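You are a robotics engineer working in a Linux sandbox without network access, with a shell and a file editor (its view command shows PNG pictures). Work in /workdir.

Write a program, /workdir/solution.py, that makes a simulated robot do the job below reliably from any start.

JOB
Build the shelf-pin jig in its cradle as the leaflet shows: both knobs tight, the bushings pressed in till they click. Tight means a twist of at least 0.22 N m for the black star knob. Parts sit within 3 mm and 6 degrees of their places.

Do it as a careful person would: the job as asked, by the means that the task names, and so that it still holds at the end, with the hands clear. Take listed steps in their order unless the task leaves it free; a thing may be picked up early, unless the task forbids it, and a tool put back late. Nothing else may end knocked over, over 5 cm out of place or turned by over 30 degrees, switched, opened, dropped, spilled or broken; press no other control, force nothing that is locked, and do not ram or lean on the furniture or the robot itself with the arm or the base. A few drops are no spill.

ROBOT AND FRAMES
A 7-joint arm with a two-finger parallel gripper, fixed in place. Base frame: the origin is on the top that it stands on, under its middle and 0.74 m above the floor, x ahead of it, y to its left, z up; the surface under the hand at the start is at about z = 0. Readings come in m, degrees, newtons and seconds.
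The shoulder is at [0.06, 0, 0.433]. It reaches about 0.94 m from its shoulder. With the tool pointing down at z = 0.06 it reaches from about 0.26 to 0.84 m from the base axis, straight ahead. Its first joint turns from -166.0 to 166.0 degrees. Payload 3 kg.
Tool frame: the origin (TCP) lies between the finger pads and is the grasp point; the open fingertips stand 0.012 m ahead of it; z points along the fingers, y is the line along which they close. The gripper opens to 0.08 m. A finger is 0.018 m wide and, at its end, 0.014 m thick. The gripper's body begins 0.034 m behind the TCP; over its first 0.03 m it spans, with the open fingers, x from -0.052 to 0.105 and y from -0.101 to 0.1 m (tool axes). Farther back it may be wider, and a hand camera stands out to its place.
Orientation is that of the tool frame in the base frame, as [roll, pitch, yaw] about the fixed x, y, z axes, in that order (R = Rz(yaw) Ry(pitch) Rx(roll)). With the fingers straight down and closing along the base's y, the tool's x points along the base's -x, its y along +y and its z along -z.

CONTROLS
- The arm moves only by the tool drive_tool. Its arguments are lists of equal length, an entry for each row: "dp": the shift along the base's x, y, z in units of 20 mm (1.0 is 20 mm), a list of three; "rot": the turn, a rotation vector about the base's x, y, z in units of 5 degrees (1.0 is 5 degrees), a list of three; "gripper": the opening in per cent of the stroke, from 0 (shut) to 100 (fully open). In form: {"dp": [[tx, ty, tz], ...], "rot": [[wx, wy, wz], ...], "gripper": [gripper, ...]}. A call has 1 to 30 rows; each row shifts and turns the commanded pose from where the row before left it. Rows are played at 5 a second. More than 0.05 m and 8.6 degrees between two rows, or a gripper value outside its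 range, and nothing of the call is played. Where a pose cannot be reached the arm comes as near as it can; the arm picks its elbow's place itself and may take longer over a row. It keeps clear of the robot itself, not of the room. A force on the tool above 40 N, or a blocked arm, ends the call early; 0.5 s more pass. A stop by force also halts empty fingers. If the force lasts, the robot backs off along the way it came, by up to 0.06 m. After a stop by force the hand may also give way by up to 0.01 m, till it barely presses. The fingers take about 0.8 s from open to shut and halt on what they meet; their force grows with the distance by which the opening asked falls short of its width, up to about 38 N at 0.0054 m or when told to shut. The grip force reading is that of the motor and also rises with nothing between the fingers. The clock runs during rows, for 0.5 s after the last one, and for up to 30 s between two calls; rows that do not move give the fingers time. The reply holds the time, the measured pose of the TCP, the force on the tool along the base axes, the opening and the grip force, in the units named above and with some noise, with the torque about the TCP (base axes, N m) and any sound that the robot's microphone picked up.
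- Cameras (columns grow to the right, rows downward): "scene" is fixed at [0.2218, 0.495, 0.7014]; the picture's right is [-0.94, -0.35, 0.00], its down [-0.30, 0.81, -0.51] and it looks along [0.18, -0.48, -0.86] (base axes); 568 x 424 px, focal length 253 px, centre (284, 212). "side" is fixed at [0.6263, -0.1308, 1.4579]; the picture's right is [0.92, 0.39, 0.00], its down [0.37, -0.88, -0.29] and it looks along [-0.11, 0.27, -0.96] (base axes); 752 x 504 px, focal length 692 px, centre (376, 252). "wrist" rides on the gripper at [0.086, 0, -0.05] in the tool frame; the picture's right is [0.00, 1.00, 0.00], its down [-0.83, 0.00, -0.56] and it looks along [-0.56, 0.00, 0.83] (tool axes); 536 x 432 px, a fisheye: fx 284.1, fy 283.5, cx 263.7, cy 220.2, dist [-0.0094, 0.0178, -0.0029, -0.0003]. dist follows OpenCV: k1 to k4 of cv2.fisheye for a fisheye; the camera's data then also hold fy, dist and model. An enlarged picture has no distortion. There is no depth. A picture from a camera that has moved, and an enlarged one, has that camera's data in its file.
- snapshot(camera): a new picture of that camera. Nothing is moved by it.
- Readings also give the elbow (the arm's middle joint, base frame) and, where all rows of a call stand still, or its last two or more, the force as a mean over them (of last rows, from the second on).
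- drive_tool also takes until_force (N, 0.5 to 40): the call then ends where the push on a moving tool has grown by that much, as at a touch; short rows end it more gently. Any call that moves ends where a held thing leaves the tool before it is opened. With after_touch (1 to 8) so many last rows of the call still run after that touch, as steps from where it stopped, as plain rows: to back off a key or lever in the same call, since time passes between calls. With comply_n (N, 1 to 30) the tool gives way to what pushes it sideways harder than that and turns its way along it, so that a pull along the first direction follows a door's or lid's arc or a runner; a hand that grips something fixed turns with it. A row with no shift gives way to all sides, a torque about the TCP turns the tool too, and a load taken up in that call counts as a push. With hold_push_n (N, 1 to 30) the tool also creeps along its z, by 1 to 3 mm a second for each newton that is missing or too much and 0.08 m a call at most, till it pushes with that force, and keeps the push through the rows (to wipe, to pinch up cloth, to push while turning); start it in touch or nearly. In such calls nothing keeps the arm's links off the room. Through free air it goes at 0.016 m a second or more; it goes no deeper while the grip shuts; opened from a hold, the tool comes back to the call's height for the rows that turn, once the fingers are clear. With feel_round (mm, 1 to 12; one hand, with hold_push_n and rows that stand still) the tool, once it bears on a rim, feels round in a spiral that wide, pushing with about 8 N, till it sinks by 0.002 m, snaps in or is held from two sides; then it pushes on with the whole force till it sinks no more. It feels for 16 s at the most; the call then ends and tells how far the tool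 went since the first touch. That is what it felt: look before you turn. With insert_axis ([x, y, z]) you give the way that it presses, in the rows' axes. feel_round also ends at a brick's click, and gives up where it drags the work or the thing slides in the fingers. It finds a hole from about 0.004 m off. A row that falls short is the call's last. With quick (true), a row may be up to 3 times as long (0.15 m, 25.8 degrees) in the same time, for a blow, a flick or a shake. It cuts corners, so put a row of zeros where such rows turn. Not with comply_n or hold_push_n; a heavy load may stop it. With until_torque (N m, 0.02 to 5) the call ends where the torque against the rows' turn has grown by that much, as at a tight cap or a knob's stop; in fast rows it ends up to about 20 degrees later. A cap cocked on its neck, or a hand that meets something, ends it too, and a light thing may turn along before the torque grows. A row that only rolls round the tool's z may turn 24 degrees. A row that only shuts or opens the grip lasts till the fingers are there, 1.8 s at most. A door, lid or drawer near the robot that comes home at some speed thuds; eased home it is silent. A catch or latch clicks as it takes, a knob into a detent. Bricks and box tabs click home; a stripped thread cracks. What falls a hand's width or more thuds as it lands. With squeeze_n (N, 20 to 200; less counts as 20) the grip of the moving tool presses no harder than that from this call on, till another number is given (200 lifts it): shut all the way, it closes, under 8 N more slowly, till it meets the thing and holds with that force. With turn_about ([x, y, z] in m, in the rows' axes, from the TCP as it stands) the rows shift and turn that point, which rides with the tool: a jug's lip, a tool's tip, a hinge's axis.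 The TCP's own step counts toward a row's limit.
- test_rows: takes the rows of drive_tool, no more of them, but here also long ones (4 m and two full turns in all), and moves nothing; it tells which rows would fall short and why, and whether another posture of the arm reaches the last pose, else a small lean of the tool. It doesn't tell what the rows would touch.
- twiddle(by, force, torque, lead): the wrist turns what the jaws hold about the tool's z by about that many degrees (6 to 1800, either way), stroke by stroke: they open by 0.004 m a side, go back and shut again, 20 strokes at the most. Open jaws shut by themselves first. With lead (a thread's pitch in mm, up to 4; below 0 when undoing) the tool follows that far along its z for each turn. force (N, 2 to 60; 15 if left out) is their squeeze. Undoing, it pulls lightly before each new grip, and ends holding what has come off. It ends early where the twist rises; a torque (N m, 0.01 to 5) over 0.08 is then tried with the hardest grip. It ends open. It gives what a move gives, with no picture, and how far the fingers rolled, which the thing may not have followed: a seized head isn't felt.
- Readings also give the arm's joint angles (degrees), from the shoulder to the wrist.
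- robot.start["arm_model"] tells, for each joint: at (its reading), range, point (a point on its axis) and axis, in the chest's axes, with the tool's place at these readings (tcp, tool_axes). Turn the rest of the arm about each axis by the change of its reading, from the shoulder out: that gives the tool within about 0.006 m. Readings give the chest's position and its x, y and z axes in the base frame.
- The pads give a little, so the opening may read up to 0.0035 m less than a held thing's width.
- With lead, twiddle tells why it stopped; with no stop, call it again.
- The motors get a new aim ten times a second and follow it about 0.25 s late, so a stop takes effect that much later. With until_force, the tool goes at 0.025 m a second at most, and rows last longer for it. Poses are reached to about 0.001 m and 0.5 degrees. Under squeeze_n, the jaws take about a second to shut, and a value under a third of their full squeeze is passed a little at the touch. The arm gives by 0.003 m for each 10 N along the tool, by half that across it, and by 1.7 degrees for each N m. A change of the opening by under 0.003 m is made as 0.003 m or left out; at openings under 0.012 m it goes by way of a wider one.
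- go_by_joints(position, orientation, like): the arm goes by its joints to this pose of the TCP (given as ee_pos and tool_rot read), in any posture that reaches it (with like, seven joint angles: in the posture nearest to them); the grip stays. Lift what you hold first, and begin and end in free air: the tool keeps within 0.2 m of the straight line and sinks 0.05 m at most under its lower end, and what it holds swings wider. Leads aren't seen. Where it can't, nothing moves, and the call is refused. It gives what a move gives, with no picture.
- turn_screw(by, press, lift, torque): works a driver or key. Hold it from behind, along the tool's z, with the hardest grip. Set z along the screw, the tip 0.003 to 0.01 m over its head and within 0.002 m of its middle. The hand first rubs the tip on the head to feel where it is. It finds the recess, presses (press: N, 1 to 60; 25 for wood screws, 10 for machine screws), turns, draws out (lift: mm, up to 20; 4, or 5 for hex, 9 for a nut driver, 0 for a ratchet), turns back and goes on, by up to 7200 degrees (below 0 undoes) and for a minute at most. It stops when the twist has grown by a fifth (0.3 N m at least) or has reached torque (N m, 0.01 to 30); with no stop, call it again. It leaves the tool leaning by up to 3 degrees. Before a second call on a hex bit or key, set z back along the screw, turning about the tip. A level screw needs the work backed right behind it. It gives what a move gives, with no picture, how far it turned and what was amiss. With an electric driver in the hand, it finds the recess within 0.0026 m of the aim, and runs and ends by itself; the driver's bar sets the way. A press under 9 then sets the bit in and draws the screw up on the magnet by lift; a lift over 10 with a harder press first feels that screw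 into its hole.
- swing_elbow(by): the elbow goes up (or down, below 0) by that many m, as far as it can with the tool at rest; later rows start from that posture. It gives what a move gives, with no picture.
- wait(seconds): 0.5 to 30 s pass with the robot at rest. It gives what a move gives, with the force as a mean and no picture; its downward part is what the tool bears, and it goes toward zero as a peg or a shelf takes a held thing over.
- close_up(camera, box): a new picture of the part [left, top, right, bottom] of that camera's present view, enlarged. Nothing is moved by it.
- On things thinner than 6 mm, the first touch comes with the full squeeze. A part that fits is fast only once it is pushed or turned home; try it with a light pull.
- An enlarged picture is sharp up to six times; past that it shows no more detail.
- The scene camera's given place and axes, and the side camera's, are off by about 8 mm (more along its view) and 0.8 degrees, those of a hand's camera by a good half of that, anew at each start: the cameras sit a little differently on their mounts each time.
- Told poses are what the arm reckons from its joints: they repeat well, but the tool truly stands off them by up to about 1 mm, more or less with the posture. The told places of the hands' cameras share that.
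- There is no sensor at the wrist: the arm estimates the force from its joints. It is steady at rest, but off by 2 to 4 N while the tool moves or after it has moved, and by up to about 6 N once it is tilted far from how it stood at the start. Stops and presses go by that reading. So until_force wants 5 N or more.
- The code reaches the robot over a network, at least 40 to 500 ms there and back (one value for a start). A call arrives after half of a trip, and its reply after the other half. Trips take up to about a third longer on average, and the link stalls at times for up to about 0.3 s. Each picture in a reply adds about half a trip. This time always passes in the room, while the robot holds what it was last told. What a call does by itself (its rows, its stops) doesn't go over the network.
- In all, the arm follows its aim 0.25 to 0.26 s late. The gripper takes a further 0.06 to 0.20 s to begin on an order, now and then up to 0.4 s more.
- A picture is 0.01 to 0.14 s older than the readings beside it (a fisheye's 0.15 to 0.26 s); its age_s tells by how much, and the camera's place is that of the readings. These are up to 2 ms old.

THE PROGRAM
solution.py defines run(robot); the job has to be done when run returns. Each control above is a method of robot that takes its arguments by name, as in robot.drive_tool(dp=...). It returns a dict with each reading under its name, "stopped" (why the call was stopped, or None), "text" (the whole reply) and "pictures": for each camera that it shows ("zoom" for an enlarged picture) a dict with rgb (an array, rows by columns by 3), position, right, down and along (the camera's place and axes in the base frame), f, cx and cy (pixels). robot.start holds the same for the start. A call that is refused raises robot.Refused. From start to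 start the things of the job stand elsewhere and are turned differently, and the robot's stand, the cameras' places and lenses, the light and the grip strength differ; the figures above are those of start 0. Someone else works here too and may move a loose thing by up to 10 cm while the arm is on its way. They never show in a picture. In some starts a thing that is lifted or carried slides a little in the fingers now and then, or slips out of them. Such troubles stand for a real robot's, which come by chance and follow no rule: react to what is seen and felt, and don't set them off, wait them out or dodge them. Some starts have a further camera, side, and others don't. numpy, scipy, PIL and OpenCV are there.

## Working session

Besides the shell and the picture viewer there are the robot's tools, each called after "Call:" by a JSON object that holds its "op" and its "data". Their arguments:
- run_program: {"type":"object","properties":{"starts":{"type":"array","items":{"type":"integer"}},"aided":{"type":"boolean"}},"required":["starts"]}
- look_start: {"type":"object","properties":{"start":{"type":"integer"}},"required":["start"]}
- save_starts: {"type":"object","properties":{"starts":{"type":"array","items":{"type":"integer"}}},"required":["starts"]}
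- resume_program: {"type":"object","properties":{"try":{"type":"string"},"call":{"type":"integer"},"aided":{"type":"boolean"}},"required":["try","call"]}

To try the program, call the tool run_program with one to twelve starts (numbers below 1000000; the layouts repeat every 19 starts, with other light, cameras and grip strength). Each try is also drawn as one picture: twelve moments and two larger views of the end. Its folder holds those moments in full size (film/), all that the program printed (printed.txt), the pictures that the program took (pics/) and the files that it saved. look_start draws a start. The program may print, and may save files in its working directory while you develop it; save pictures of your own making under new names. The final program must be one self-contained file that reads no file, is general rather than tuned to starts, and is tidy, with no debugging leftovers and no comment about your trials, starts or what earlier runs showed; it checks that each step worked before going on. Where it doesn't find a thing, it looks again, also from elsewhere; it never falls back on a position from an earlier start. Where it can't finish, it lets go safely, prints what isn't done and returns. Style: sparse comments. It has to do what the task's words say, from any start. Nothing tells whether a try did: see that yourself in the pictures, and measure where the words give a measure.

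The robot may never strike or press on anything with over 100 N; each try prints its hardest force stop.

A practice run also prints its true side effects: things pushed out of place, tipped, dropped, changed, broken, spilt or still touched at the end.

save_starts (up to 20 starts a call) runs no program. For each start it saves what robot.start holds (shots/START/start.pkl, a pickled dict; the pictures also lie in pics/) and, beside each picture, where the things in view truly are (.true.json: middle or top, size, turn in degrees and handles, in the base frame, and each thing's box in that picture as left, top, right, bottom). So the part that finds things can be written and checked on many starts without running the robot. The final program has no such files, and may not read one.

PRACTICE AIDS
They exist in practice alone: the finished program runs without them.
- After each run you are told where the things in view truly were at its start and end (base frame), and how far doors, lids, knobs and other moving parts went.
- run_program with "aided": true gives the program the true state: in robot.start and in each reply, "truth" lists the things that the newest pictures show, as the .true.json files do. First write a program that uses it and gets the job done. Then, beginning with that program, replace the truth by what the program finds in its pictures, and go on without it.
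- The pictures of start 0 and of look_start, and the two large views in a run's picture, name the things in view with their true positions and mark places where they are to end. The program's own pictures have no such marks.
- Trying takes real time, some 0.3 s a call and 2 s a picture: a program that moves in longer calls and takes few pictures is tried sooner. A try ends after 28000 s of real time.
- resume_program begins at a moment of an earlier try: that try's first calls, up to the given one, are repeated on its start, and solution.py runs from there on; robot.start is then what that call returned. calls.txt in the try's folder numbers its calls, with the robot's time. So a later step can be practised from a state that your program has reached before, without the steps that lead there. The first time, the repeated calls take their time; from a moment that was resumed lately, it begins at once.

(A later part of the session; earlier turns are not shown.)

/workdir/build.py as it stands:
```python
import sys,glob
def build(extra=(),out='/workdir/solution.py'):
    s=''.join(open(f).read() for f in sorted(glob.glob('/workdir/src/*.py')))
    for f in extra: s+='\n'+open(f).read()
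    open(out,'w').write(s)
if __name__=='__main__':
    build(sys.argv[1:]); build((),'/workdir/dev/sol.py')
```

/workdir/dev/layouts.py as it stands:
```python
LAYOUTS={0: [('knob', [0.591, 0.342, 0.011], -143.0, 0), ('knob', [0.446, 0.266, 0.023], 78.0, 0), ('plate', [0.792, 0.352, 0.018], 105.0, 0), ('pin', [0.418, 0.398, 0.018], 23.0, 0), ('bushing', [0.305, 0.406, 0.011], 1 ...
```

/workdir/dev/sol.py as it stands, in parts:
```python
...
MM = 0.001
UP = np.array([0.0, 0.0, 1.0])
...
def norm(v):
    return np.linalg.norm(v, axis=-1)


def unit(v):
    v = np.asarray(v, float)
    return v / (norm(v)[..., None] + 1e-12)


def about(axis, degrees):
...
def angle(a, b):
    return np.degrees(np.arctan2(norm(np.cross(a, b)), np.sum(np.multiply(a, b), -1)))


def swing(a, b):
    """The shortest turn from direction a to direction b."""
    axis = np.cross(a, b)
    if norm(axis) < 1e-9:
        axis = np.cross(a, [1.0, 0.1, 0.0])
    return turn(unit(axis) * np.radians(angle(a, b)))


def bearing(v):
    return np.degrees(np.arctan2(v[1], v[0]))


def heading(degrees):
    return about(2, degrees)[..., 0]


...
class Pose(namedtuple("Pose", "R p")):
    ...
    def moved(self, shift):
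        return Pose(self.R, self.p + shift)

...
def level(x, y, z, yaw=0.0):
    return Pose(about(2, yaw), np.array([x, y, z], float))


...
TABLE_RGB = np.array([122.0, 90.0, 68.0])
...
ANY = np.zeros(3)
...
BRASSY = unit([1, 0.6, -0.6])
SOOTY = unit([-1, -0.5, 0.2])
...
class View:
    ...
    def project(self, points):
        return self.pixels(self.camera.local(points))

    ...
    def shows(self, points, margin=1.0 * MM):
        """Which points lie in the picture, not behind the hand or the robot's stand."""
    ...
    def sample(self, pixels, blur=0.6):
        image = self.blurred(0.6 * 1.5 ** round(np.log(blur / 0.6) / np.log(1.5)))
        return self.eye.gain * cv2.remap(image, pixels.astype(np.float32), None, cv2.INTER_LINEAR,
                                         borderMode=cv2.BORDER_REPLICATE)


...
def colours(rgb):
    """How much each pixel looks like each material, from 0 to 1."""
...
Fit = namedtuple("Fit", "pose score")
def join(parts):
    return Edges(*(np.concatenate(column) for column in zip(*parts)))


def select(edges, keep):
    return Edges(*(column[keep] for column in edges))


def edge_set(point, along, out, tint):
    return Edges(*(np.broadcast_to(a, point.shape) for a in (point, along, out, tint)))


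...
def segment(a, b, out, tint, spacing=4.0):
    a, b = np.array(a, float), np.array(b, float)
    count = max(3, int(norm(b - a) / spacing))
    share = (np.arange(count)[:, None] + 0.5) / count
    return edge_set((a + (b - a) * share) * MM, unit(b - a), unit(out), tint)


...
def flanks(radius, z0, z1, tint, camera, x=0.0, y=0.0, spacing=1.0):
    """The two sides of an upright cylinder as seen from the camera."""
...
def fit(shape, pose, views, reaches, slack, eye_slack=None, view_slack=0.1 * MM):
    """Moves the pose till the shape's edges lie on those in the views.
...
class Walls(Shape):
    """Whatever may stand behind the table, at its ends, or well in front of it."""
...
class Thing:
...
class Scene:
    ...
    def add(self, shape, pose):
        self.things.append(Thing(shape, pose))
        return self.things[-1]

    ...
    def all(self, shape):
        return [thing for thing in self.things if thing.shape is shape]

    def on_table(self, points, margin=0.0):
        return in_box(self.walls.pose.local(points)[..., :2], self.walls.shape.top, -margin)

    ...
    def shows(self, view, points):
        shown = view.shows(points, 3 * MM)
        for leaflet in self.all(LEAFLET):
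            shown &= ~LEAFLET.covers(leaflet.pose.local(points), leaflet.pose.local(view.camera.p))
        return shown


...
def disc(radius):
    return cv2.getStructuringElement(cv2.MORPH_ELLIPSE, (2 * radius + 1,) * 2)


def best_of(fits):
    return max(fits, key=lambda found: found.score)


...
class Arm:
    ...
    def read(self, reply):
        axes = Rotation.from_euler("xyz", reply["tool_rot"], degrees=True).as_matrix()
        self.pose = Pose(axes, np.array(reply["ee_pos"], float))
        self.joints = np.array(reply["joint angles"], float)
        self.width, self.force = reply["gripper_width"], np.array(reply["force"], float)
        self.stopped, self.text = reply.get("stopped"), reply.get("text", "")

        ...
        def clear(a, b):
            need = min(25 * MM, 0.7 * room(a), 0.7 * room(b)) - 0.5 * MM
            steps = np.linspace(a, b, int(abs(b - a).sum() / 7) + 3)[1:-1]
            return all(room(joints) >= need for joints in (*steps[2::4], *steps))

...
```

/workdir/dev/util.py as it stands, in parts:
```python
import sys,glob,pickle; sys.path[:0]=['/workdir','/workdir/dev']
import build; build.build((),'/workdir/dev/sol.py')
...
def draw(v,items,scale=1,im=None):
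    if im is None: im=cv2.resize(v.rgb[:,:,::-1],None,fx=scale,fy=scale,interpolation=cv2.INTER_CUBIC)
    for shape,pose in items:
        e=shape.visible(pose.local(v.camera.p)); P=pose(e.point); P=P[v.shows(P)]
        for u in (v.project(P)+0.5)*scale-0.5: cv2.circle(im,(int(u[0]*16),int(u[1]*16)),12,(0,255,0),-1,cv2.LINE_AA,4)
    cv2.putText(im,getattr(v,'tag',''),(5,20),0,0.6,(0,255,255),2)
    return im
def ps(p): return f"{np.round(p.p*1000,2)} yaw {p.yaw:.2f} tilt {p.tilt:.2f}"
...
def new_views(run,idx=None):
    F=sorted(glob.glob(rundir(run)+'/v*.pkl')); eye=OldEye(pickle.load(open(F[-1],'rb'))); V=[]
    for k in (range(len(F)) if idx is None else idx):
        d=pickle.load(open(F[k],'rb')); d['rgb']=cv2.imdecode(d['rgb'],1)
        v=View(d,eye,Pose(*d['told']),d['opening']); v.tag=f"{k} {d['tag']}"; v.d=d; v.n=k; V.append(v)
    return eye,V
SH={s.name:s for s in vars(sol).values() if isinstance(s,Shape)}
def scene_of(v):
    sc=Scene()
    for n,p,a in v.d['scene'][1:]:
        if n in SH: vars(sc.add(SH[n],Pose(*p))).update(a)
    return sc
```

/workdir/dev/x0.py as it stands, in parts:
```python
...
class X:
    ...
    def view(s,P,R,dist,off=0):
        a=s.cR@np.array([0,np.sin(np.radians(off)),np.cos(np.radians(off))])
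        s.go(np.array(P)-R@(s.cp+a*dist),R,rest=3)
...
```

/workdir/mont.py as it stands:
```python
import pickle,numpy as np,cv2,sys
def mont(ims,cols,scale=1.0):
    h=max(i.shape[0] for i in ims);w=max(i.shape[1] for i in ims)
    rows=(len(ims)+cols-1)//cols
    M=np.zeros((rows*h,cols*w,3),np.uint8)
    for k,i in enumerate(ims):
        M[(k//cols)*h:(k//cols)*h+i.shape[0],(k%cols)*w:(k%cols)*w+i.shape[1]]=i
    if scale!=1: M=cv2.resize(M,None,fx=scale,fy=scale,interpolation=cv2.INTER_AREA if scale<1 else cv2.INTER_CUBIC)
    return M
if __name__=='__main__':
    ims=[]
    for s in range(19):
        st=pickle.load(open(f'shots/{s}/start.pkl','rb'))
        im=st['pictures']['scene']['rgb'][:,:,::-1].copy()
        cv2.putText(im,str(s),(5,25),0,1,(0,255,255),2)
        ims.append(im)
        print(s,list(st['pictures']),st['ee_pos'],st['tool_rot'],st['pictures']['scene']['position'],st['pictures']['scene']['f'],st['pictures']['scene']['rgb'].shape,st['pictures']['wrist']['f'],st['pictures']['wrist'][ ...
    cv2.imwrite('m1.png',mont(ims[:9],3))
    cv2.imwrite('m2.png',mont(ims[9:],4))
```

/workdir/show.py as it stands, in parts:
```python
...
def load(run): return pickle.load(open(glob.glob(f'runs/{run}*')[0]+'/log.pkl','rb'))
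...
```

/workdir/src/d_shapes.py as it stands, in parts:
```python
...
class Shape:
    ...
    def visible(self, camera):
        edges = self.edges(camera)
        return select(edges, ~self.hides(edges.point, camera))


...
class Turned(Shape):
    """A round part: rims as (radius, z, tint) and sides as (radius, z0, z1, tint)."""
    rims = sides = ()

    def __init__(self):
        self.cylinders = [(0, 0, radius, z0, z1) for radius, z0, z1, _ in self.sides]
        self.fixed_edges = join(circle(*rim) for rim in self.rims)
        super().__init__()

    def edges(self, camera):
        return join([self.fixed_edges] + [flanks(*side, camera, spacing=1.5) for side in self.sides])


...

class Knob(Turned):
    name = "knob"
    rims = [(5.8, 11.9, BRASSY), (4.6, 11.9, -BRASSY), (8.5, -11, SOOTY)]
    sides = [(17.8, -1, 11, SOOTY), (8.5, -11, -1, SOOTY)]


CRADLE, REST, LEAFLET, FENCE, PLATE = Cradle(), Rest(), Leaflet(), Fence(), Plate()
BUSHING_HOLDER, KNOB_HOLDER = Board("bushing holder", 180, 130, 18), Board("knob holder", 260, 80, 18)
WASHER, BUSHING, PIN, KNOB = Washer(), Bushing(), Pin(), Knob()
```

Call:
{"op": "run_program", "data": {"starts": [12]}}

```text
start 12: the program ran to its end; ended at 165 s after 115 calls; force stops 0; side effects: none; picture: runs/011_start12/film.png
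truly, at the start (base frame, m): studded maple fence middle [0.614, 0.071, 0.027], turned -158.0 degrees; blue guide plate middle [0.242, -0.111, 0.018], turned -41.0 degrees; red index pin middle [0.585, 0.342, 0.018], turned -145.0 degrees; white nylon washer middle [0.353, -0.024, 0.029], turned -134.0 degrees; white nylon washer middle [0.393, -0.062, 0.029], turned -134.0 degrees; steel drill bushing middle [0.71, 0.234, 0.011], turned -163.0 degrees; steel drill bushing middle [0.46, 0.211, 0.01], turned 53.0 degrees; steel drill bushing middle [0.845, 0.289, 0.011], turned -120.0 degrees; steel drill bushing middle [0.515, 0.285, 0.011], turned 86.0 degrees; steel drill bushing middle [0.567, 0.467, 0.011], turned 127.0 degrees; black star knob middle [0.342, 0.079, 0.014], turned 24.0 degrees; black star knob middle [0.377, 0.125, 0.017], turned -44.0 degrees; bushing holder middle [0.709, 0.38, 0.009], turned -132.0 degrees; knob holder middle [0.32, 0.007, 0.017], turned -134.0 degrees
truly, at the end (base frame, m): studded maple fence middle [0.614, 0.071, 0.027], turned -158.0 degrees; blue guide plate middle [0.242, -0.111, 0.018], turned -41.0 degrees; red index pin middle [0.585, 0.342, 0.018], turned -145.0 degrees; white nylon washer middle [0.353, -0.024, 0.029], turned -134.0 degrees; white nylon washer middle [0.393, -0.062, 0.029], turned -134.0 degrees; steel drill bushing middle [0.71, 0.234, 0.011], turned -163.0 degrees; steel drill bushing middle [0.46, 0.211, 0.01], turned 53.0 degrees; steel drill bushing middle [0.845, 0.289, 0.011], turned -120.0 degrees; steel drill bushing middle [0.515, 0.285, 0.011], turned 86.0 degrees; steel drill bushing middle [0.567, 0.467, 0.011], turned 127.0 degrees; black star knob middle [0.342, 0.079,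 0.014], turned 24.0 degrees; black star knob middle [0.377, 0.125, 0.017], turned -44.0 degrees; knob holder middle [0.32, 0.007, 0.017], turned -134.0 degrees; plate rest middle [0.242, -0.111, 0.006], turned -131.0 degrees; jig leaflet middle [0.705, -0.126, 0.133], turned -133.0 degrees
clock 164.3 real 140.270831823349 views 43
```

Call:
{"op": "run_program", "data": {"starts": [3,4,17]}}

```text
start 3: the program ran to its end; ended at 138 s after 104 calls; force stops 0; side effects: none; picture: runs/012_start3/film.png
truly, at the start (base frame, m): studded maple fence middle [0.603, 0.079, 0.027], turned 65.0 degrees; blue guide plate middle [0.337, -0.219, 0.014], turned -31.0 degrees; red index pin middle [0.4, 0.3, 0.018], turned 88.0 degrees; white nylon washer middle [0.405, -0.019, 0.029], turned -130.0 degrees; white nylon washer middle [0.447, -0.054, 0.029], turned -130.0 degrees; steel drill bushing middle [0.766, 0.216, 0.011], turned 131.0 degrees; steel drill bushing middle [0.541, 0.372, 0.011], turned 172.0 degrees; steel drill bushing middle [0.671, 0.256, 0.011], turned -25.0 degrees; steel drill bushing middle [0.498, 0.4, 0.011], turned -32.0 degrees; steel drill bushing middle [0.531, 0.31, 0.011], turned 168.0 degrees; black star knob middle [0.485, 0.183, 0.023], turned -27.0 degrees; black star knob middle [0.42, 0.032, 0.025], turned 141.0 degrees; bushing holder middle [0.693, 0.388, 0.009], turned -130.0 degrees; knob holder middle [0.371, 0.01, 0.017], turned -130.0 degrees; jig leaflet middle [0.753, -0.057, 0.133], turned -131.0 degrees
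truly, at the end (base frame, m): studded maple fence middle [0.603, 0.079, 0.027], turned 65.0 degrees; blue guide plate middle [0.337, -0.219, 0.014], turned -31.0 degrees; red index pin middle [0.4, 0.3, 0.018], turned 88.0 degrees; white nylon washer middle [0.405, -0.019, 0.029], turned -130.0 degrees; white nylon washer middle [0.447, -0.054, 0.029], turned -130.0 degrees; steel drill bushing middle [0.766, 0.216, 0.011], turned 131.0 degrees; steel drill bushing middle [0.541, 0.372, 0.011], turned 172.0 degrees; steel drill bushing middle [0.671, 0.256, 0.011], turned -25.0 degrees; steel drill bushing middle [0.498, 0.4, 0.011], turned -32.0 degrees; steel drill bushing middle [0.531, 0.31, 0.011], turned 168.0 degrees; black star knob middle [0.485, 0.183, 0.023], turned -27.0 degrees; black star knob middle [0.42, 0.032, 0.025], turned 141.0 degrees; knob holder middle [0.371, 0.01, 0.017], turned -130.0 degrees; plate rest middle [0.299, -0.116, 0.006], turned -130.0 degrees; jig leaflet middle [0.753, -0.057, 0.133], turned -131.0 degrees
clock 137.6 real 99.20044898986816 views 39

start 4: the program ran to its end; ended at 153 s after 126 calls; force stops 0; side effects: none; picture: runs/012_start4/film.png
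truly, at the start (base frame, m): studded maple fence middle [0.44, 0.286, 0.027], turned -13.0 degrees; blue guide plate middle [0.84, 0.154, 0.018], turned 98.0 degrees; red index pin middle [0.302, 0.091, 0.018], turned -149.0 degrees; white nylon washer middle [0.697, 0.246, 0.029], turned 0.0 degrees; white nylon washer middle [0.696, 0.301, 0.029], turned 0.0 degrees; steel drill bushing middle [0.074, 0.249, 0.011], turned 149.0 degrees; steel drill bushing middle [0.437, 0.125, 0.011], turned -39.0 degrees; steel drill bushing middle [0.237, -0.05, 0.011], turned -99.0 degrees; steel drill bushing middle [0.151, 0.299, 0.011], turned 63.0 degrees; steel drill bushing middle [0.397, 0.36, 0.011], turned 163.0 degrees; black star knob middle [0.602, 0.109, 0.011], turned 15.0 degrees; black star knob middle [0.612, 0.161, 0.013], turned -52.0 degrees; jig leaflet middle [0.429, 0.499, 0.133], turned -4.0 degrees; bushing holder middle [0.159, 0.186, 0.009], turned -1.0 degrees
truly, at the end (base frame, m): studded maple fence middle [0.44, 0.286, 0.027], turned -13.0 degrees; blue guide plate middle [0.84, 0.154, 0.018], turned 98.0 degrees; red index pin middle [0.302, 0.091, 0.018], turned -149.0 degrees; white nylon washer middle [0.697, 0.246, 0.029], turned 0.0 degrees; white nylon washer middle [0.696, 0.301, 0.029], turned 0.0 degrees; steel drill bushing middle [0.074, 0.249, 0.011], turned 149.0 degrees; steel drill bushing middle [0.437, 0.125, 0.011], turned -39.0 degrees; steel drill bushing middle [0.237, -0.05, 0.011], turned -99.0 degrees; steel drill bushing middle [0.151, 0.299, 0.011], turned 63.0 degrees; steel drill bushing middle [0.397, 0.36, 0.011], turned 163.0 degrees; black star knob middle [0.602, 0.109, 0.011], turned 15.0 degrees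; black star knob middle [0.612, 0.161, 0.013], turned -52.0 degrees; knob holder middle [0.697, 0.201, 0.017], turned 0.0 degrees; plate rest middle [0.84, 0.154, 0.006], turned 8.0 degrees; jig leaflet middle [0.429, 0.499, 0.133], turned -4.0 degrees
clock 152.6 real 115.08020043373108 views 46

start 17: the program ran to its end; ended at 201 s after 113 calls; force stops 0; side effects: none; picture: runs/012_start17/film.png
truly, at the start (base frame, m): studded maple fence middle [0.355, 0.463, 0.027], turned -90.0 degrees; blue guide plate middle [0.296, 0.057, 0.018], turned -14.0 degrees; red index pin middle [0.395, 0.414, 0.018], turned -169.0 degrees; white nylon washer middle [0.332, 0.206, 0.029], turned -88.0 degrees; white nylon washer middle [0.387, 0.207, 0.029], turned -88.0 degrees; steel drill bushing middle [0.061, 0.568, 0.011], turned 70.0 degrees; steel drill bushing middle [0.41, 0.684, 0.011], turned -7.0 degrees; steel drill bushing middle [0.144, 0.751, 0.011], turned -2.0 degrees; steel drill bushing middle [0.163, 0.555, 0.011], turned 140.0 degrees; steel drill bushing middle [0.021, 0.522, 0.011], turned -155.0 degrees; black star knob middle [0.419, 0.312, 0.011], turned -31.0 degrees; black star knob middle [0.377, 0.139, 0.016], turned 171.0 degrees; jig leaflet middle [0.573, 0.392, 0.133], turned -89.0 degrees; knob holder middle [0.287, 0.204, 0.017], turned -88.0 degrees; plate rest middle [0.296, 0.057, 0.006], turned -104.0 degrees
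truly, at the end (base frame, m): studded maple fence middle [0.355, 0.463, 0.027], turned -90.0 degrees; blue guide plate middle [0.296, 0.057, 0.018], turned -14.0 degrees; red index pin middle [0.395, 0.414, 0.018], turned -169.0 degrees; white nylon washer middle [0.332, 0.206, 0.029], turned -88.0 degrees; white nylon washer middle [0.387, 0.207, 0.029], turned -88.0 degrees; steel drill bushing middle [0.061, 0.568, 0.011], turned 70.0 degrees; steel drill bushing middle [0.41, 0.684, 0.011], turned -7.0 degrees; steel drill bushing middle [0.144, 0.751, 0.011], turned -2.0 degrees; steel drill bushing middle [0.163, 0.555, 0.011], turned 140.0 degrees; steel drill bushing middle [0.021, 0.522, 0.011], turned -155.0 degrees; black star knob middle [0.419, 0.312, 0.011], turned -31.0 degrees; black star knob middle [0.377, 0.139, 0.016], turned 171.0 degrees; knob holder middle [0.287, 0.204, 0.017], turned -88.0 degrees; plate rest middle [0.296, 0.057, 0.006], turned -104.0 degrees; jig leaflet middle [0.573, 0.392, 0.133], turned -89.0 degrees
clock 200.3 real 132.63675594329834 views 43
```

```bash
cd /workdir && cat > /tmp/h.py <<'E'
import sys,time; sys.path.insert(0,'/workdir/dev')
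from util import *
from layouts import LAYOUTS
ims=[]
for run in ('009_start1','009_start6','011_start12','012_start3','012_start4','012_start17'):
    eye,V=new_views(run)
    for v in V:
        t=v.d['tag'].split()
        if v.dist is None and t[0] in('knob','bushing') and LAYOUTS[int(t[1])][int(t[2])][3]>10:
            im=cv2.resize(v.rgb[:,:,::-1],(200,200),interpolation=cv2.INTER_AREA); cv2.putText(im,f"{t[1]}/{v.n} {LAYOUTS[int(t[1])][int(t[2])][3]}",(3,12),0,.4,(0,255,255)); ims.append(im)
print(len(ims)); cv2.imwrite('m1.png',mont(ims,9))
E
python3 /tmp/h.py && echo OK; grep -h "score\|REF" runs/011*/log.txt runs/012*/log.txt | grep -v "calib\|leaflet\|cradle" | cut -c1-100
```

```text
32
OK
[c42 58s v16] bushing holder [708.4  379.67   0.  ] yaw 138.57 tilt 0.0 score 0.88
[c42 58s v16] knob holder [320.94   5.97   0.  ] yaw 136.52 tilt 0.0 score 0.88
[c42 58s v16] plate rest [466.12  66.26   0.  ] yaw 138.49 tilt 0.0 score 0.31
[c42 58s v16] fence [613.58  71.27  13.  ] yaw 21.64 tilt 0.0 score 0.70
[c42 58s v16] guide plate [ 245.42 -112.87    6.  ] yaw -40.98 tilt 0.0 score 0.50
[c58 108s v20] bushing holder [274.9  713.39   0.  ] yaw 0.01 tilt 0.0 score 0.90
[c58 108s v20] knob holder [287.13 204.25   0.  ] yaw 1.67 tilt 0.0 score 0.91
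[c58 108s v20] plate rest [234.29 202.81   0.  ] yaw 1.69 tilt 0.0 score 0.34
[c58 108s v20] fence [354.35 462.84  13.  ] yaw 90.14 tilt 0.0 score 0.75
[c58 108s v20] guide plate [295.8   55.98   6.  ] yaw -13.60 tilt 0.0 score 0.74
[c43 56s v16] bushing holder [693.88 387.73   0.  ] yaw 139.73 tilt 0.0 score 0.88
[c43 56s v16] knob holder [368.99  10.91   0.  ] yaw 139.56 tilt 0.0 score 0.86
[c43 56s v16] plate rest [408.25 -25.66   0.  ] yaw 139.55 tilt 0.0 score 0.34
[c43 56s v16] fence [601.06  78.28  13.  ] yaw 63.99 tilt 0.0 score 0.71
[c43 56s v16] guide plate [ 334.76 -218.82    6.  ] yaw -31.48 tilt 0.0 score 0.57
[c54 67s v19] bushing holder [159.56 184.57   0.  ] yaw 89.90 tilt 0.0 score 0.85
[c54 67s v19] knob holder [696.99 202.32   0.  ] yaw 90.63 tilt 0.0 score 0.89
[c54 67s v19] plate rest [697.88 254.91   0.  ] yaw 90.58 tilt 0.0 score 0.31
[c54 67s v19] fence [440.   286.07  13.  ] yaw 167.46 tilt 0.0 score 0.73
[c54 67s v19] guide plate [840.1  155.05   6.  ] yaw 97.96 tilt 0.0 score 0.60
```

View /workdir/m1.png

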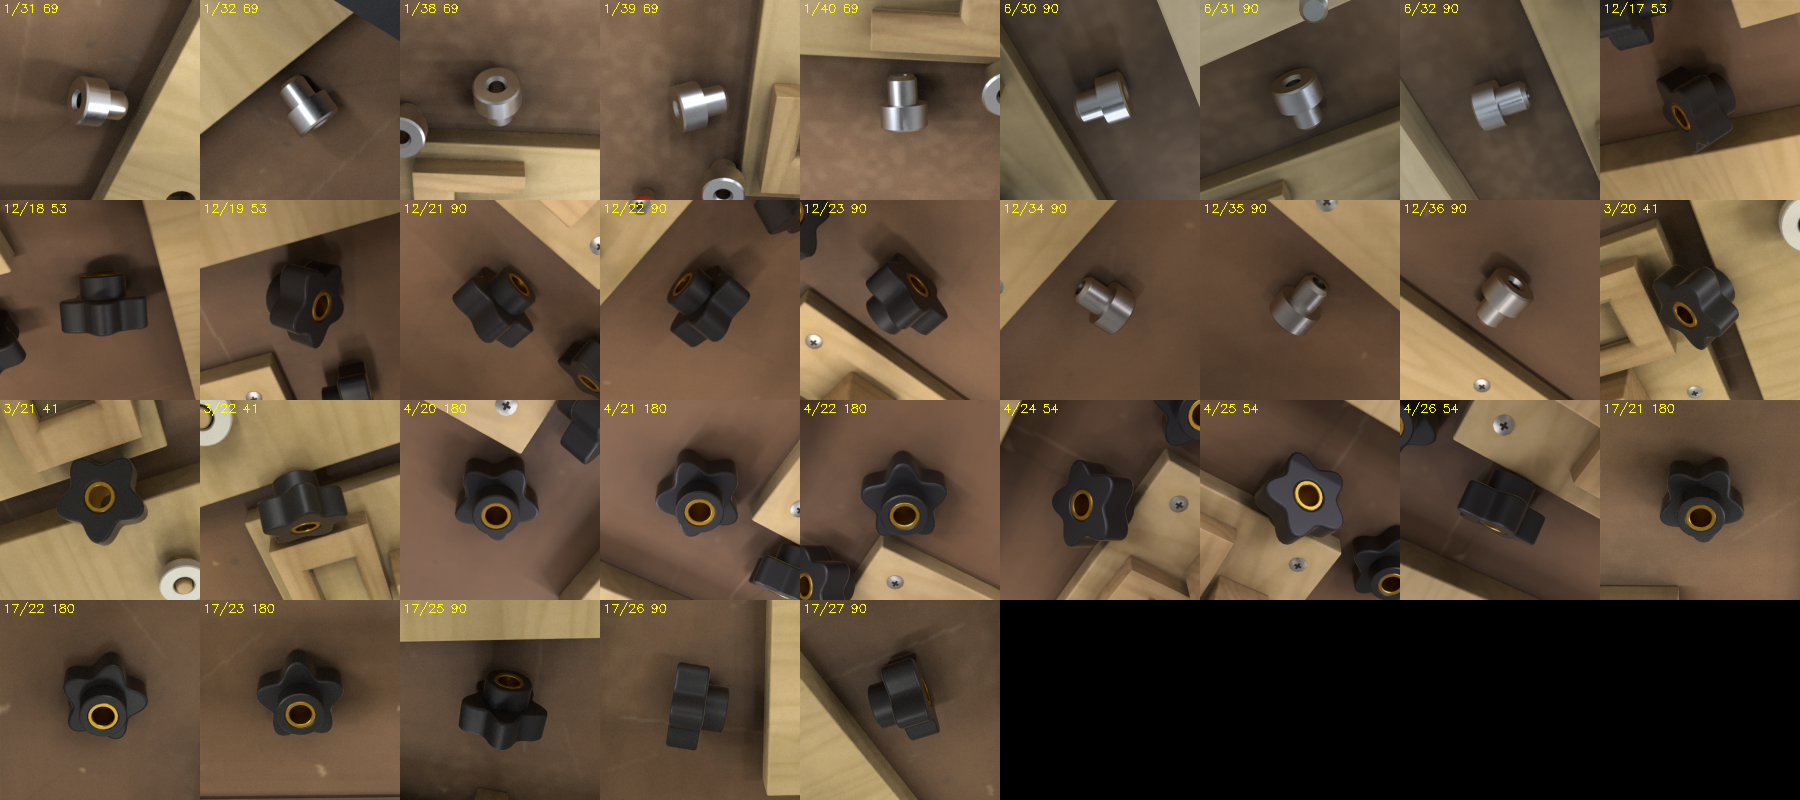

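```bash
cd /workdir && python3 - <<'E'
s=open('src/d_shapes.py').read()
a=s.index("class Knob(Turned):"); b=s.index("CRADLE, REST, LEAFLET")
s=s[:a]+'''class Knob(Turned):
    name = "knob"
    rims = [(5.8, 11.9, BRASSY), (4.6, 11.9, -BRASSY), (5.8, -11, BRASSY), (4.6, -11, -BRASSY), (8.8, -10.7, SOOTY)]
    sides = [(17.8, -1, 11, SOOTY), (9, -11, -1, SOOTY)]
    spins = range(0, 72, 12)

    @staticmethod
    def lobe(degrees):
        return 15.2 + 2.7 * np.cos(np.radians(5 * degrees))

    def __init__(self):
        super().__init__()
        degrees = np.arange(360.0)
        self.rim = heading(degrees) * self.lobe(degrees)[:, None]
        along = unit(np.roll(self.rim, -1, 0) - np.roll(self.rim, 1, 0))
        self.out = np.cross(along, UP)
        self.fixed_edges = join([self.fixed_edges] + [
            select(edge_set((self.rim - 0.3 * self.out + z * UP) * MM, along, self.out, tint), slice(0, None, 6))
            for z, tint in ((10.7, ANY), (-0.7, ANY))])

    def edges(self, camera):
        facing = np.sum(self.out * (camera / MM - self.rim), 1) > 0
        turns = np.flatnonzero(facing != np.roll(facing, 1))
        return join([self.fixed_edges, flanks(*self.sides[1], camera, spacing=1.5)]
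                    + [segment(self.rim[k], self.rim[k] + 10 * UP, self.out[k], SOOTY, 2) for k in turns
                       if self.lobe(k) > 15])

    def contains(self, points, margin=0.0):
        x, y, z = np.moveaxis(points, -1, 0) / MM
        margin = margin / MM
        radius = np.where(z > -1 - margin, self.lobe(bearing((x, y))), 9)
        return (np.hypot(x, y) < radius + margin) & (abs(z) < 11 + margin)


'''+s[b:]
s=s.replace('''    rims = sides = ()
''','''    rims = sides = ()
    spins = (0,)
''')
open('src/d_shapes.py','w').write(s)
E
cat > src/e2_parts.py <<'E'
# ---------------------------------------------------------------- small parts in pictures

Blob = namedtuple("Blob", "point shapes points")
PATCH_CELL, PATCH_HALF, PATCH_SHIFT, DIRECTIONS = 1.2 * MM, 32, 12, 16


def shadow(view, thing, z):
    """Where the sight lines past the thing meet a level plane, as a convex polygon (mm)."""
    points, camera = thing.pose(thing.shape.points), view.camera.p
    flat = camera + (points - camera) * ((z - camera[2]) / np.minimum(points[:, 2] - camera[2], -1e-3))[:, None]
    return cv2.convexHull(np.float32(flat[:, :2] / MM))[:, 0]


def blobs(scene, view, centre, half, known):
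    """Red or grey patches on the table that no known thing accounts for, and the area searched."""
    cell, z = 1.5 * MM, 17 * MM
    steps = np.arange(-half, half, cell)
    points = np.stack(np.broadcast_arrays(centre[0] + steps, centre[1] + steps[:, None], z), -1)
    pixels = view.project(points)
    rgb = view.sample(pixels, max(0.6, 0.4 * np.median(norm(np.diff(pixels[len(steps) // 2], axis=0)))))
    kind = colours(rgb)
    free = np.uint8(scene.shows(view, points) & scene.on_table(points, 10 * MM))
    for thing in known:
        corners = (shadow(view, thing, z) * MM - points[0, 0, :2]) / cell
        cv2.fillConvexPoly(free, np.int32(np.rint(np.clip(corners, -9999, 9999))), 0)
    free = cv2.erode(free, disc(2)) > 0
    found = []
    for colour in ("red", "grey"):
        mask = ndimage.binary_fill_holes(cv2.morphologyEx(np.uint8(kind[colour] > 0.5), cv2.MORPH_CLOSE, disc(1)) & free)
        depth = ndimage.distance_transform_edt(mask)
        labels, _ = ndimage.label(mask)
        while depth.max() * cell > 2.9 * MM and len(found) < 30:
            peak = np.unravel_index(depth.argmax(), depth.shape)
            patch, reach = labels == labels[peak], depth[peak] * cell
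            own = patch & (norm(points - points[peak]) < max(18 * MM, 1.9 * reach))
            if patch.sum() * cell ** 2 > 5000 * MM ** 2:
                depth[patch] = 0
                continue
            depth[own] = 0
            if own.sum() * cell ** 2 > 60 * MM ** 2:
                light = np.median(rgb[own].mean(1)) / TABLE_RGB.mean()
                shapes = ([PIN] if colour == "red" else [WASHER, BUSHING] if light > 1.7 and reach > 11.5 * MM
                          else [KNOB, BUSHING] if light < 0.6 or reach > 12.5 * MM and light < 1.2
                          else [BUSHING, WASHER, KNOB])
                found.append(Blob(points[own].mean(0), shapes, points[own]))
    return found


@functools.cache
def aspects(shape):
    """The shape's edges from all sides: its axes to the line of sight, and cells in a patch."""
    tints = np.unique(shape.edges(np.ones(3)).tint, axis=0)
    found = []
    for tilt, spin in itertools.product(range(0, 181, 10), shape.spins):
        axes = about(0, tilt) @ about(2, spin)
        edges = shape.visible(-0.2 * axes[2])
        point, along, out = (column @ axes.T for column in edges[:3])
        point = point * (0.2 / (0.2 + point[:, 2:])) / PATCH_CELL
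        normal = np.cross(along, UP)
        normal = normal * np.sign(np.sum(normal * out, 1))[:, None]
        keep = np.unique(np.rint(point[:, :2]), axis=0, return_index=True)[1]
        tint = norm(edges.tint[keep, None] - tints).argmin(1)
        rolls = np.arange(0, 360, 10)
        x, y, _ = np.moveaxis(np.rint(about(2, rolls) @ point[keep].T).astype(int) + PATCH_HALF - PATCH_SHIFT, 1, 0)
        way = np.rint((bearing(normal[keep].T) + rolls[:, None]) * DIRECTIONS / 360).astype(int) % DIRECTIONS
        found.append((about(2, rolls) @ axes, (tint, way, y, x)))
    return tints, found


def likely_poses(shape, view, point, count):
    """The poses near the point whose edges best match the view."""
    frame = Pose(swing(UP, unit(point - view.camera.p)), point)
    steps = np.arange(-2 * PATCH_HALF, 2 * PATCH_HALF + 1) * PATCH_CELL / 2
    pixels = view.project(frame(np.stack(np.broadcast_arrays(steps, steps[:, None], 0.0), -1)))
    patch = view.sample(pixels, max(0.6, 0.6 * norm(pixels[0, 1] - pixels[0, 0])))
    slope = np.stack(np.gradient(patch, axis=(1, 0)), -1) / (patch.mean(2) + 40)[..., None, None]
    ways = heading(np.arange(DIRECTIONS) * 360 / DIRECTIONS)[:, :2]
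    tints, views = aspects(shape)
    responses = []
    for tint in tints:
        own = np.einsum("yxcd,c->yxd", slope, tint)[:, :, None] if tint.any() else slope
        fall = -np.einsum("yxcd,wd->wyxc", own, ways)
        strength = np.maximum(fall[..., 0], 0) if tint.any() else norm(fall)
        strength = strength / (strength + 0.04) * (strength / (norm(norm(own)) + 1e-9)) ** 4
        responses.append(ndimage.maximum_filter(strength, (1, 3, 3))[:, ::2, ::2])
    windows = np.lib.stride_tricks.sliding_window_view(np.uint8(255 * np.array(responses)), (2 * PATCH_SHIFT + 1,) * 2, (2, 3))
    ranked = []
    for rolled, cells in views:
        for axes, score in zip(rolled, windows[cells].sum(1, dtype=np.uint16)):
            y, x = np.array(np.unravel_index(score.argmax(), score.shape)) - PATCH_SHIFT
            ranked.append((score.max() / (len(cells[0]) + 25), frame @ Pose(axes, np.array([x, y, 0]) * PATCH_CELL)))
    chosen = []
    for _, pose in sorted(ranked, key=lambda entry: -entry[0]):
        if all(angle(pose.axis, other.axis) > 25 for other in chosen):
            chosen.append(pose)
        if len(chosen) == count:
            break
    return chosen


def recognise(blob, views):
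    """Which part the first view's blob is, and how it lies."""
    sight = unit(blob.point - views[0].camera.p)
    best = None, Fit(None, 0.0)
    for shape in blob.shapes:
        fits = []
        for pose in likely_poses(shape, views[0], blob.point, 4):
            starts = [pose.moved(sight * rise * MM / sight[2]) for rise in (-9, 0, 9, 18)]
            rough = best_of(fit(shape, start, views, [6, 2], [8, 8, 8, 4, 4, 4], view_slack=0.4 * MM) for start in starts)
            found = fit(shape, rough.pose, views, [2, 1.5, 1], [3, 3, 3, 10, 10, 10], view_slack=0.5 * MM)
            hull = shadow(views[0], Thing(shape, found.pose), blob.point[2])
            share = np.mean([cv2.pointPolygonTest(hull, p[:2] / MM, True) > -1.5 for p in blob.points])
            fits.append(Fit(found.pose, found.score * min(1.0, share / 0.85)))
        if best_of(fits).score > best[1].score:
            best = shape, best_of(fits)
        DBG(shape, fits)
    return best


E
mv src/e2_parts.py src/e_z_parts.py
cat > dev/t3.py <<'E'
import sys,time; sys.path.insert(0,'/workdir/dev')
from util import *
from layouts import LAYOUTS
ims=[]; D=[]
sol.DBG=lambda sh,fits: D.append(sh.name[:3]+' '+' '.join(f'{f.score:.2f}/{f.pose.tilt:.0f}' for f in sorted(fits,key=lambda f:-f.score)[:2]))
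res=[]
for run in sys.argv[1:] or ('009_start1','009_start6','011_start12','012_start3','012_start4','012_start17'):
    eye,V=new_views(run); G={}
    for v in V:
        t=v.d['tag'].split()
        if v.dist is None and t[0] in('knob','bushing','pin','washer'): G.setdefault((int(t[1]),int(t[2])),[]).append(v)
    sc=scene_of(V[-1]); sc.walls=sc.add(Walls(np.array([[-2,-2.],[2,2]])),level(0,0,0))
    for (s,k),W in G.items():
        n,c,yaw,tilt=LAYOUTS[s][k]; t=time.time(); D.clear()
        B=blobs(sc,W[0],c,0.06,[]); b=min(B,key=lambda b:norm(b.point-c))
        sh,f=recognise(b,W[:2]); res.append((run,[v.n for v in W],sh.name,tuple(f.pose)))
        print(s,n,tilt,'->',sh.name[:5],np.round((f.pose.p-c)*1000,1),f'{f.pose.tilt:.0f} |',' | '.join(D),f'{time.time()-t:.1f}s')
pickle.dump(res,open('/workdir/dev/parts.pkl','wb'))
E
python3 dev/t3.py
```

```text
1 knob 0 -> knob [-1.3  0.7  1.5] 1 | kno 0.51/1 0.42/5 | bus 0.26/173 0.23/135 1.0s
1 knob 0 -> knob [2.3 1.  3.4] 1 | kno 0.51/1 0.50/1 | bus 0.25/140 0.24/149 0.9s
1 pin 0 -> index [-0.5 -0.1 -0.7] 0 | ind 0.51/0 0.44/180 0.3s
1 bushing 69 -> bushi [-2.  -0.9 -1. ] 122 | bus 0.34/122 0.33/99 | was 0.25/36 0.21/89 | kno 0.25/44 0.25/95 1.1s
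1 bushing 2 -> bushi [-1.  -0.3  1.6] 8 | bus 0.45/8 0.44/9 | was 0.35/34 0.34/34 | kno 0.23/33 0.20/58 1.2s
1 bushing 69 -> bushi [-2.4 -0.7 -4. ] 65 | bus 0.37/65 0.33/174 | was 0.26/40 0.24/45 | kno 0.23/61 0.22/128 1.1s
1 washer 0 -> washe [0.2 0.1 0.7] 2 | bus 0.30/20 0.30/167 | was 0.56/2 0.56/2 | kno 0.23/16 0.21/30 1.1s
6 knob 0 -> knob [ 2.2 -1.6  4.4] 2 | kno 0.53/2 0.53/2 | bus 0.22/96 0.21/106 0.9s
6 knob 0 -> knob [-0.1 -2.5  1.3] 0 | kno 0.58/0 0.58/1 | bus 0.23/177 0.21/151 0.9s
6 pin 0 -> index [-0.2 -0.5 -0.1] 0 | ind 0.50/0 0.42/180 0.3s
6 bushing 0 -> bushi [ 0.6 -0.6  2.6] 6 | bus 0.46/6 0.46/7 | was 0.28/37 0.26/25 | kno 0.16/23 0.15/50 1.1s
6 bushing 90 -> bushi [-3.4 -0.3 -8.1] 97 | bus 0.28/97 0.26/144 | was 0.20/57 0.16/100 | kno 0.19/51 0.16/98 1.1s
6 washer 0 -> washe [ 0.5 -0.2  2. ] 1 | was 0.60/1 0.60/1 | bus 0.31/20 0.29/33 0.5s
12 knob 53 -> bushi [-1.  -0.6  0.2] 128 | kno 0.41/50 0.30/132 | bus 0.42/128 0.25/54 0.9s
12 knob 90 -> knob [-0.3 -0.1 -1.4] 89 | kno 0.43/89 0.28/102 | bus 0.26/109 0.23/73 0.9s
12 pin 0 -> index [ 0.9  0.2 -1. ] 0 | ind 0.50/0 0.42/180 0.3s
12 bushing 0 -> bushi [-0.5 -1.1  2.5] 7 | bus 0.44/7 0.43/7 | was 0.30/33 0.26/1 | kno 0.18/33 0.17/91 1.1s
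12 bushing 90 -> bushi [ 0.  -0.2 -1.1] 86 | bus 0.37/86 0.26/120 | was 0.20/110 0.19/99 | kno 0.20/80 0.20/53 1.1s
12 washer 0 -> washe [ 0.2 -0.3  0.9] 1 | was 0.56/1 0.55/1 | bus 0.32/134 0.26/124 0.5s
3 knob 0 -> knob [ 0.4 -0.2  3.5] 2 | kno 0.54/2 0.54/2 | bus 0.24/82 0.24/140 0.9s
3 knob 41 -> knob [ 1.6 -1.   2.7] 40 | kno 0.51/40 0.39/15 | bus 0.42/137 0.39/119 0.8s
3 pin 0 -> index [-0.4 -0.4 -0.7] 0 | ind 0.51/0 0.44/180 0.3s
3 bushing 0 -> bushi [-1.5 -0.1 -1.5] 2 | bus 0.48/2 0.47/8 | was 0.31/13 0.30/27 | kno 0.22/29 0.21/58 1.1s
3 washer 0 -> washe [ 0.3 -0.2  1.7] 1 | was 0.59/1 0.57/2 | bus 0.33/31 0.31/145 0.6s
4 knob 180 -> knob [-1.9 -0.7  1.3] 180 | kno 0.50/180 0.38/4 | bus 0.25/143 0.22/9 1.0s
4 knob 54 -> knob [-1.1  1.3  1.5] 55 | kno 0.55/55 0.55/54 | bus 0.22/126 0.18/78 0.9s
4 pin 0 -> index [-0.1  0.1 -0.6] 0 | ind 0.50/0 0.23/34 0.3s
4 bushing 0 -> bushi [-0.  -0.8 -2.5] 2 | bus 0.50/2 0.50/2 | was 0.30/40 0.25/38 | kno 0.22/36 0.21/62 1.2s
4 bushing 2 -> bushi [ 1.2  0.3 -1.6] 3 | bus 0.51/3 0.50/3 | was 0.31/12 0.26/19 | kno 0.18/35 0.17/101 1.2s
4 washer 0 -> washe [ 0.6 -0.6  1.8] 2 | was 0.59/2 0.59/2 | bus 0.31/168 0.31/20 0.6s
17 knob 180 -> knob [-0.4 -0.4  1.5] 180 | kno 0.53/180 0.47/3 | bus 0.34/129 0.31/148 0.9s
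17 knob 90 -> knob [ 1.2 -1.2  0.1] 88 | kno 0.45/88 0.43/93 | bus 0.32/94 0.22/129 0.9s
17 pin 0 -> index [ 0.5 -0.7 -0.4] 0 | ind 0.54/0 0.46/180 0.3s
17 bushing 0 -> bushi [ 0.2 -0.3  1.6] 7 | bus 0.49/7 0.49/5 | was 0.35/37 0.33/43 | kno 0.25/23 0.25/51 1.2s
17 washer 0 -> washe [ 0.7 -0.5  1.9] 1 | was 0.61/1 0.61/1 | bus 0.31/32 0.31/129 0.6s
```

```bash
cd /workdir && cat > /tmp/h.py <<'E'
import sys,time; sys.path.insert(0,'/workdir/dev')
from util import *
R=pickle.load(open('dev/parts.pkl','rb')); ims=[]
for i in (1,14,24,3,11,17,16,2):
    run,idx,n,p=R[i]; eye,V=new_views(run,idx); sh=SH[n]
    f=fit(sh,Pose(*p),V,[5,3,2,1,1],[9,9,9,10,10,10],view_slack=0.03*MM); print(n,ps(f.pose),f.score)
    for v in V[:2]:
        im=draw(v,[(sh,f.pose)],1.5); c=(v.project(f.pose.p)*1.5).astype(int); h=200
        ims.append(im[c[1]-h:c[1]+h,c[0]-h:c[0]+h])
cv2.imwrite('m1.png',(255*(mont(ims,4)/255)**0.7).astype(np.uint8))
E
python3 /tmp/h.py && echo OK
```

```text
knob [458.81 127.62   9.58] yaw -175.45 tilt 0.69 0.4519787297082997
knob [376.8  124.47  16.76] yaw 49.83 tilt 88.14 0.37119467888389457
knob [600.81 108.31  10.77] yaw 15.78 tilt 179.85 0.44078749184534644
bushing [ -6.16 257.32   8.53] yaw 79.92 tilt 121.19 0.34909238032992307
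bushing [350.32 539.73   1.72] yaw -99.39 tilt 96.60 0.24254146414457783
bushing [459.55 210.77   8.72] yaw 51.22 tilt 84.17 0.33562244764094085
bushing [710.67 233.82  10.59] yaw -129.58 tilt 6.89 0.40409707629288166
index pin [209.19 333.88  18.08] yaw -119.91 tilt 0.32 0.4697077994297452
OK
```

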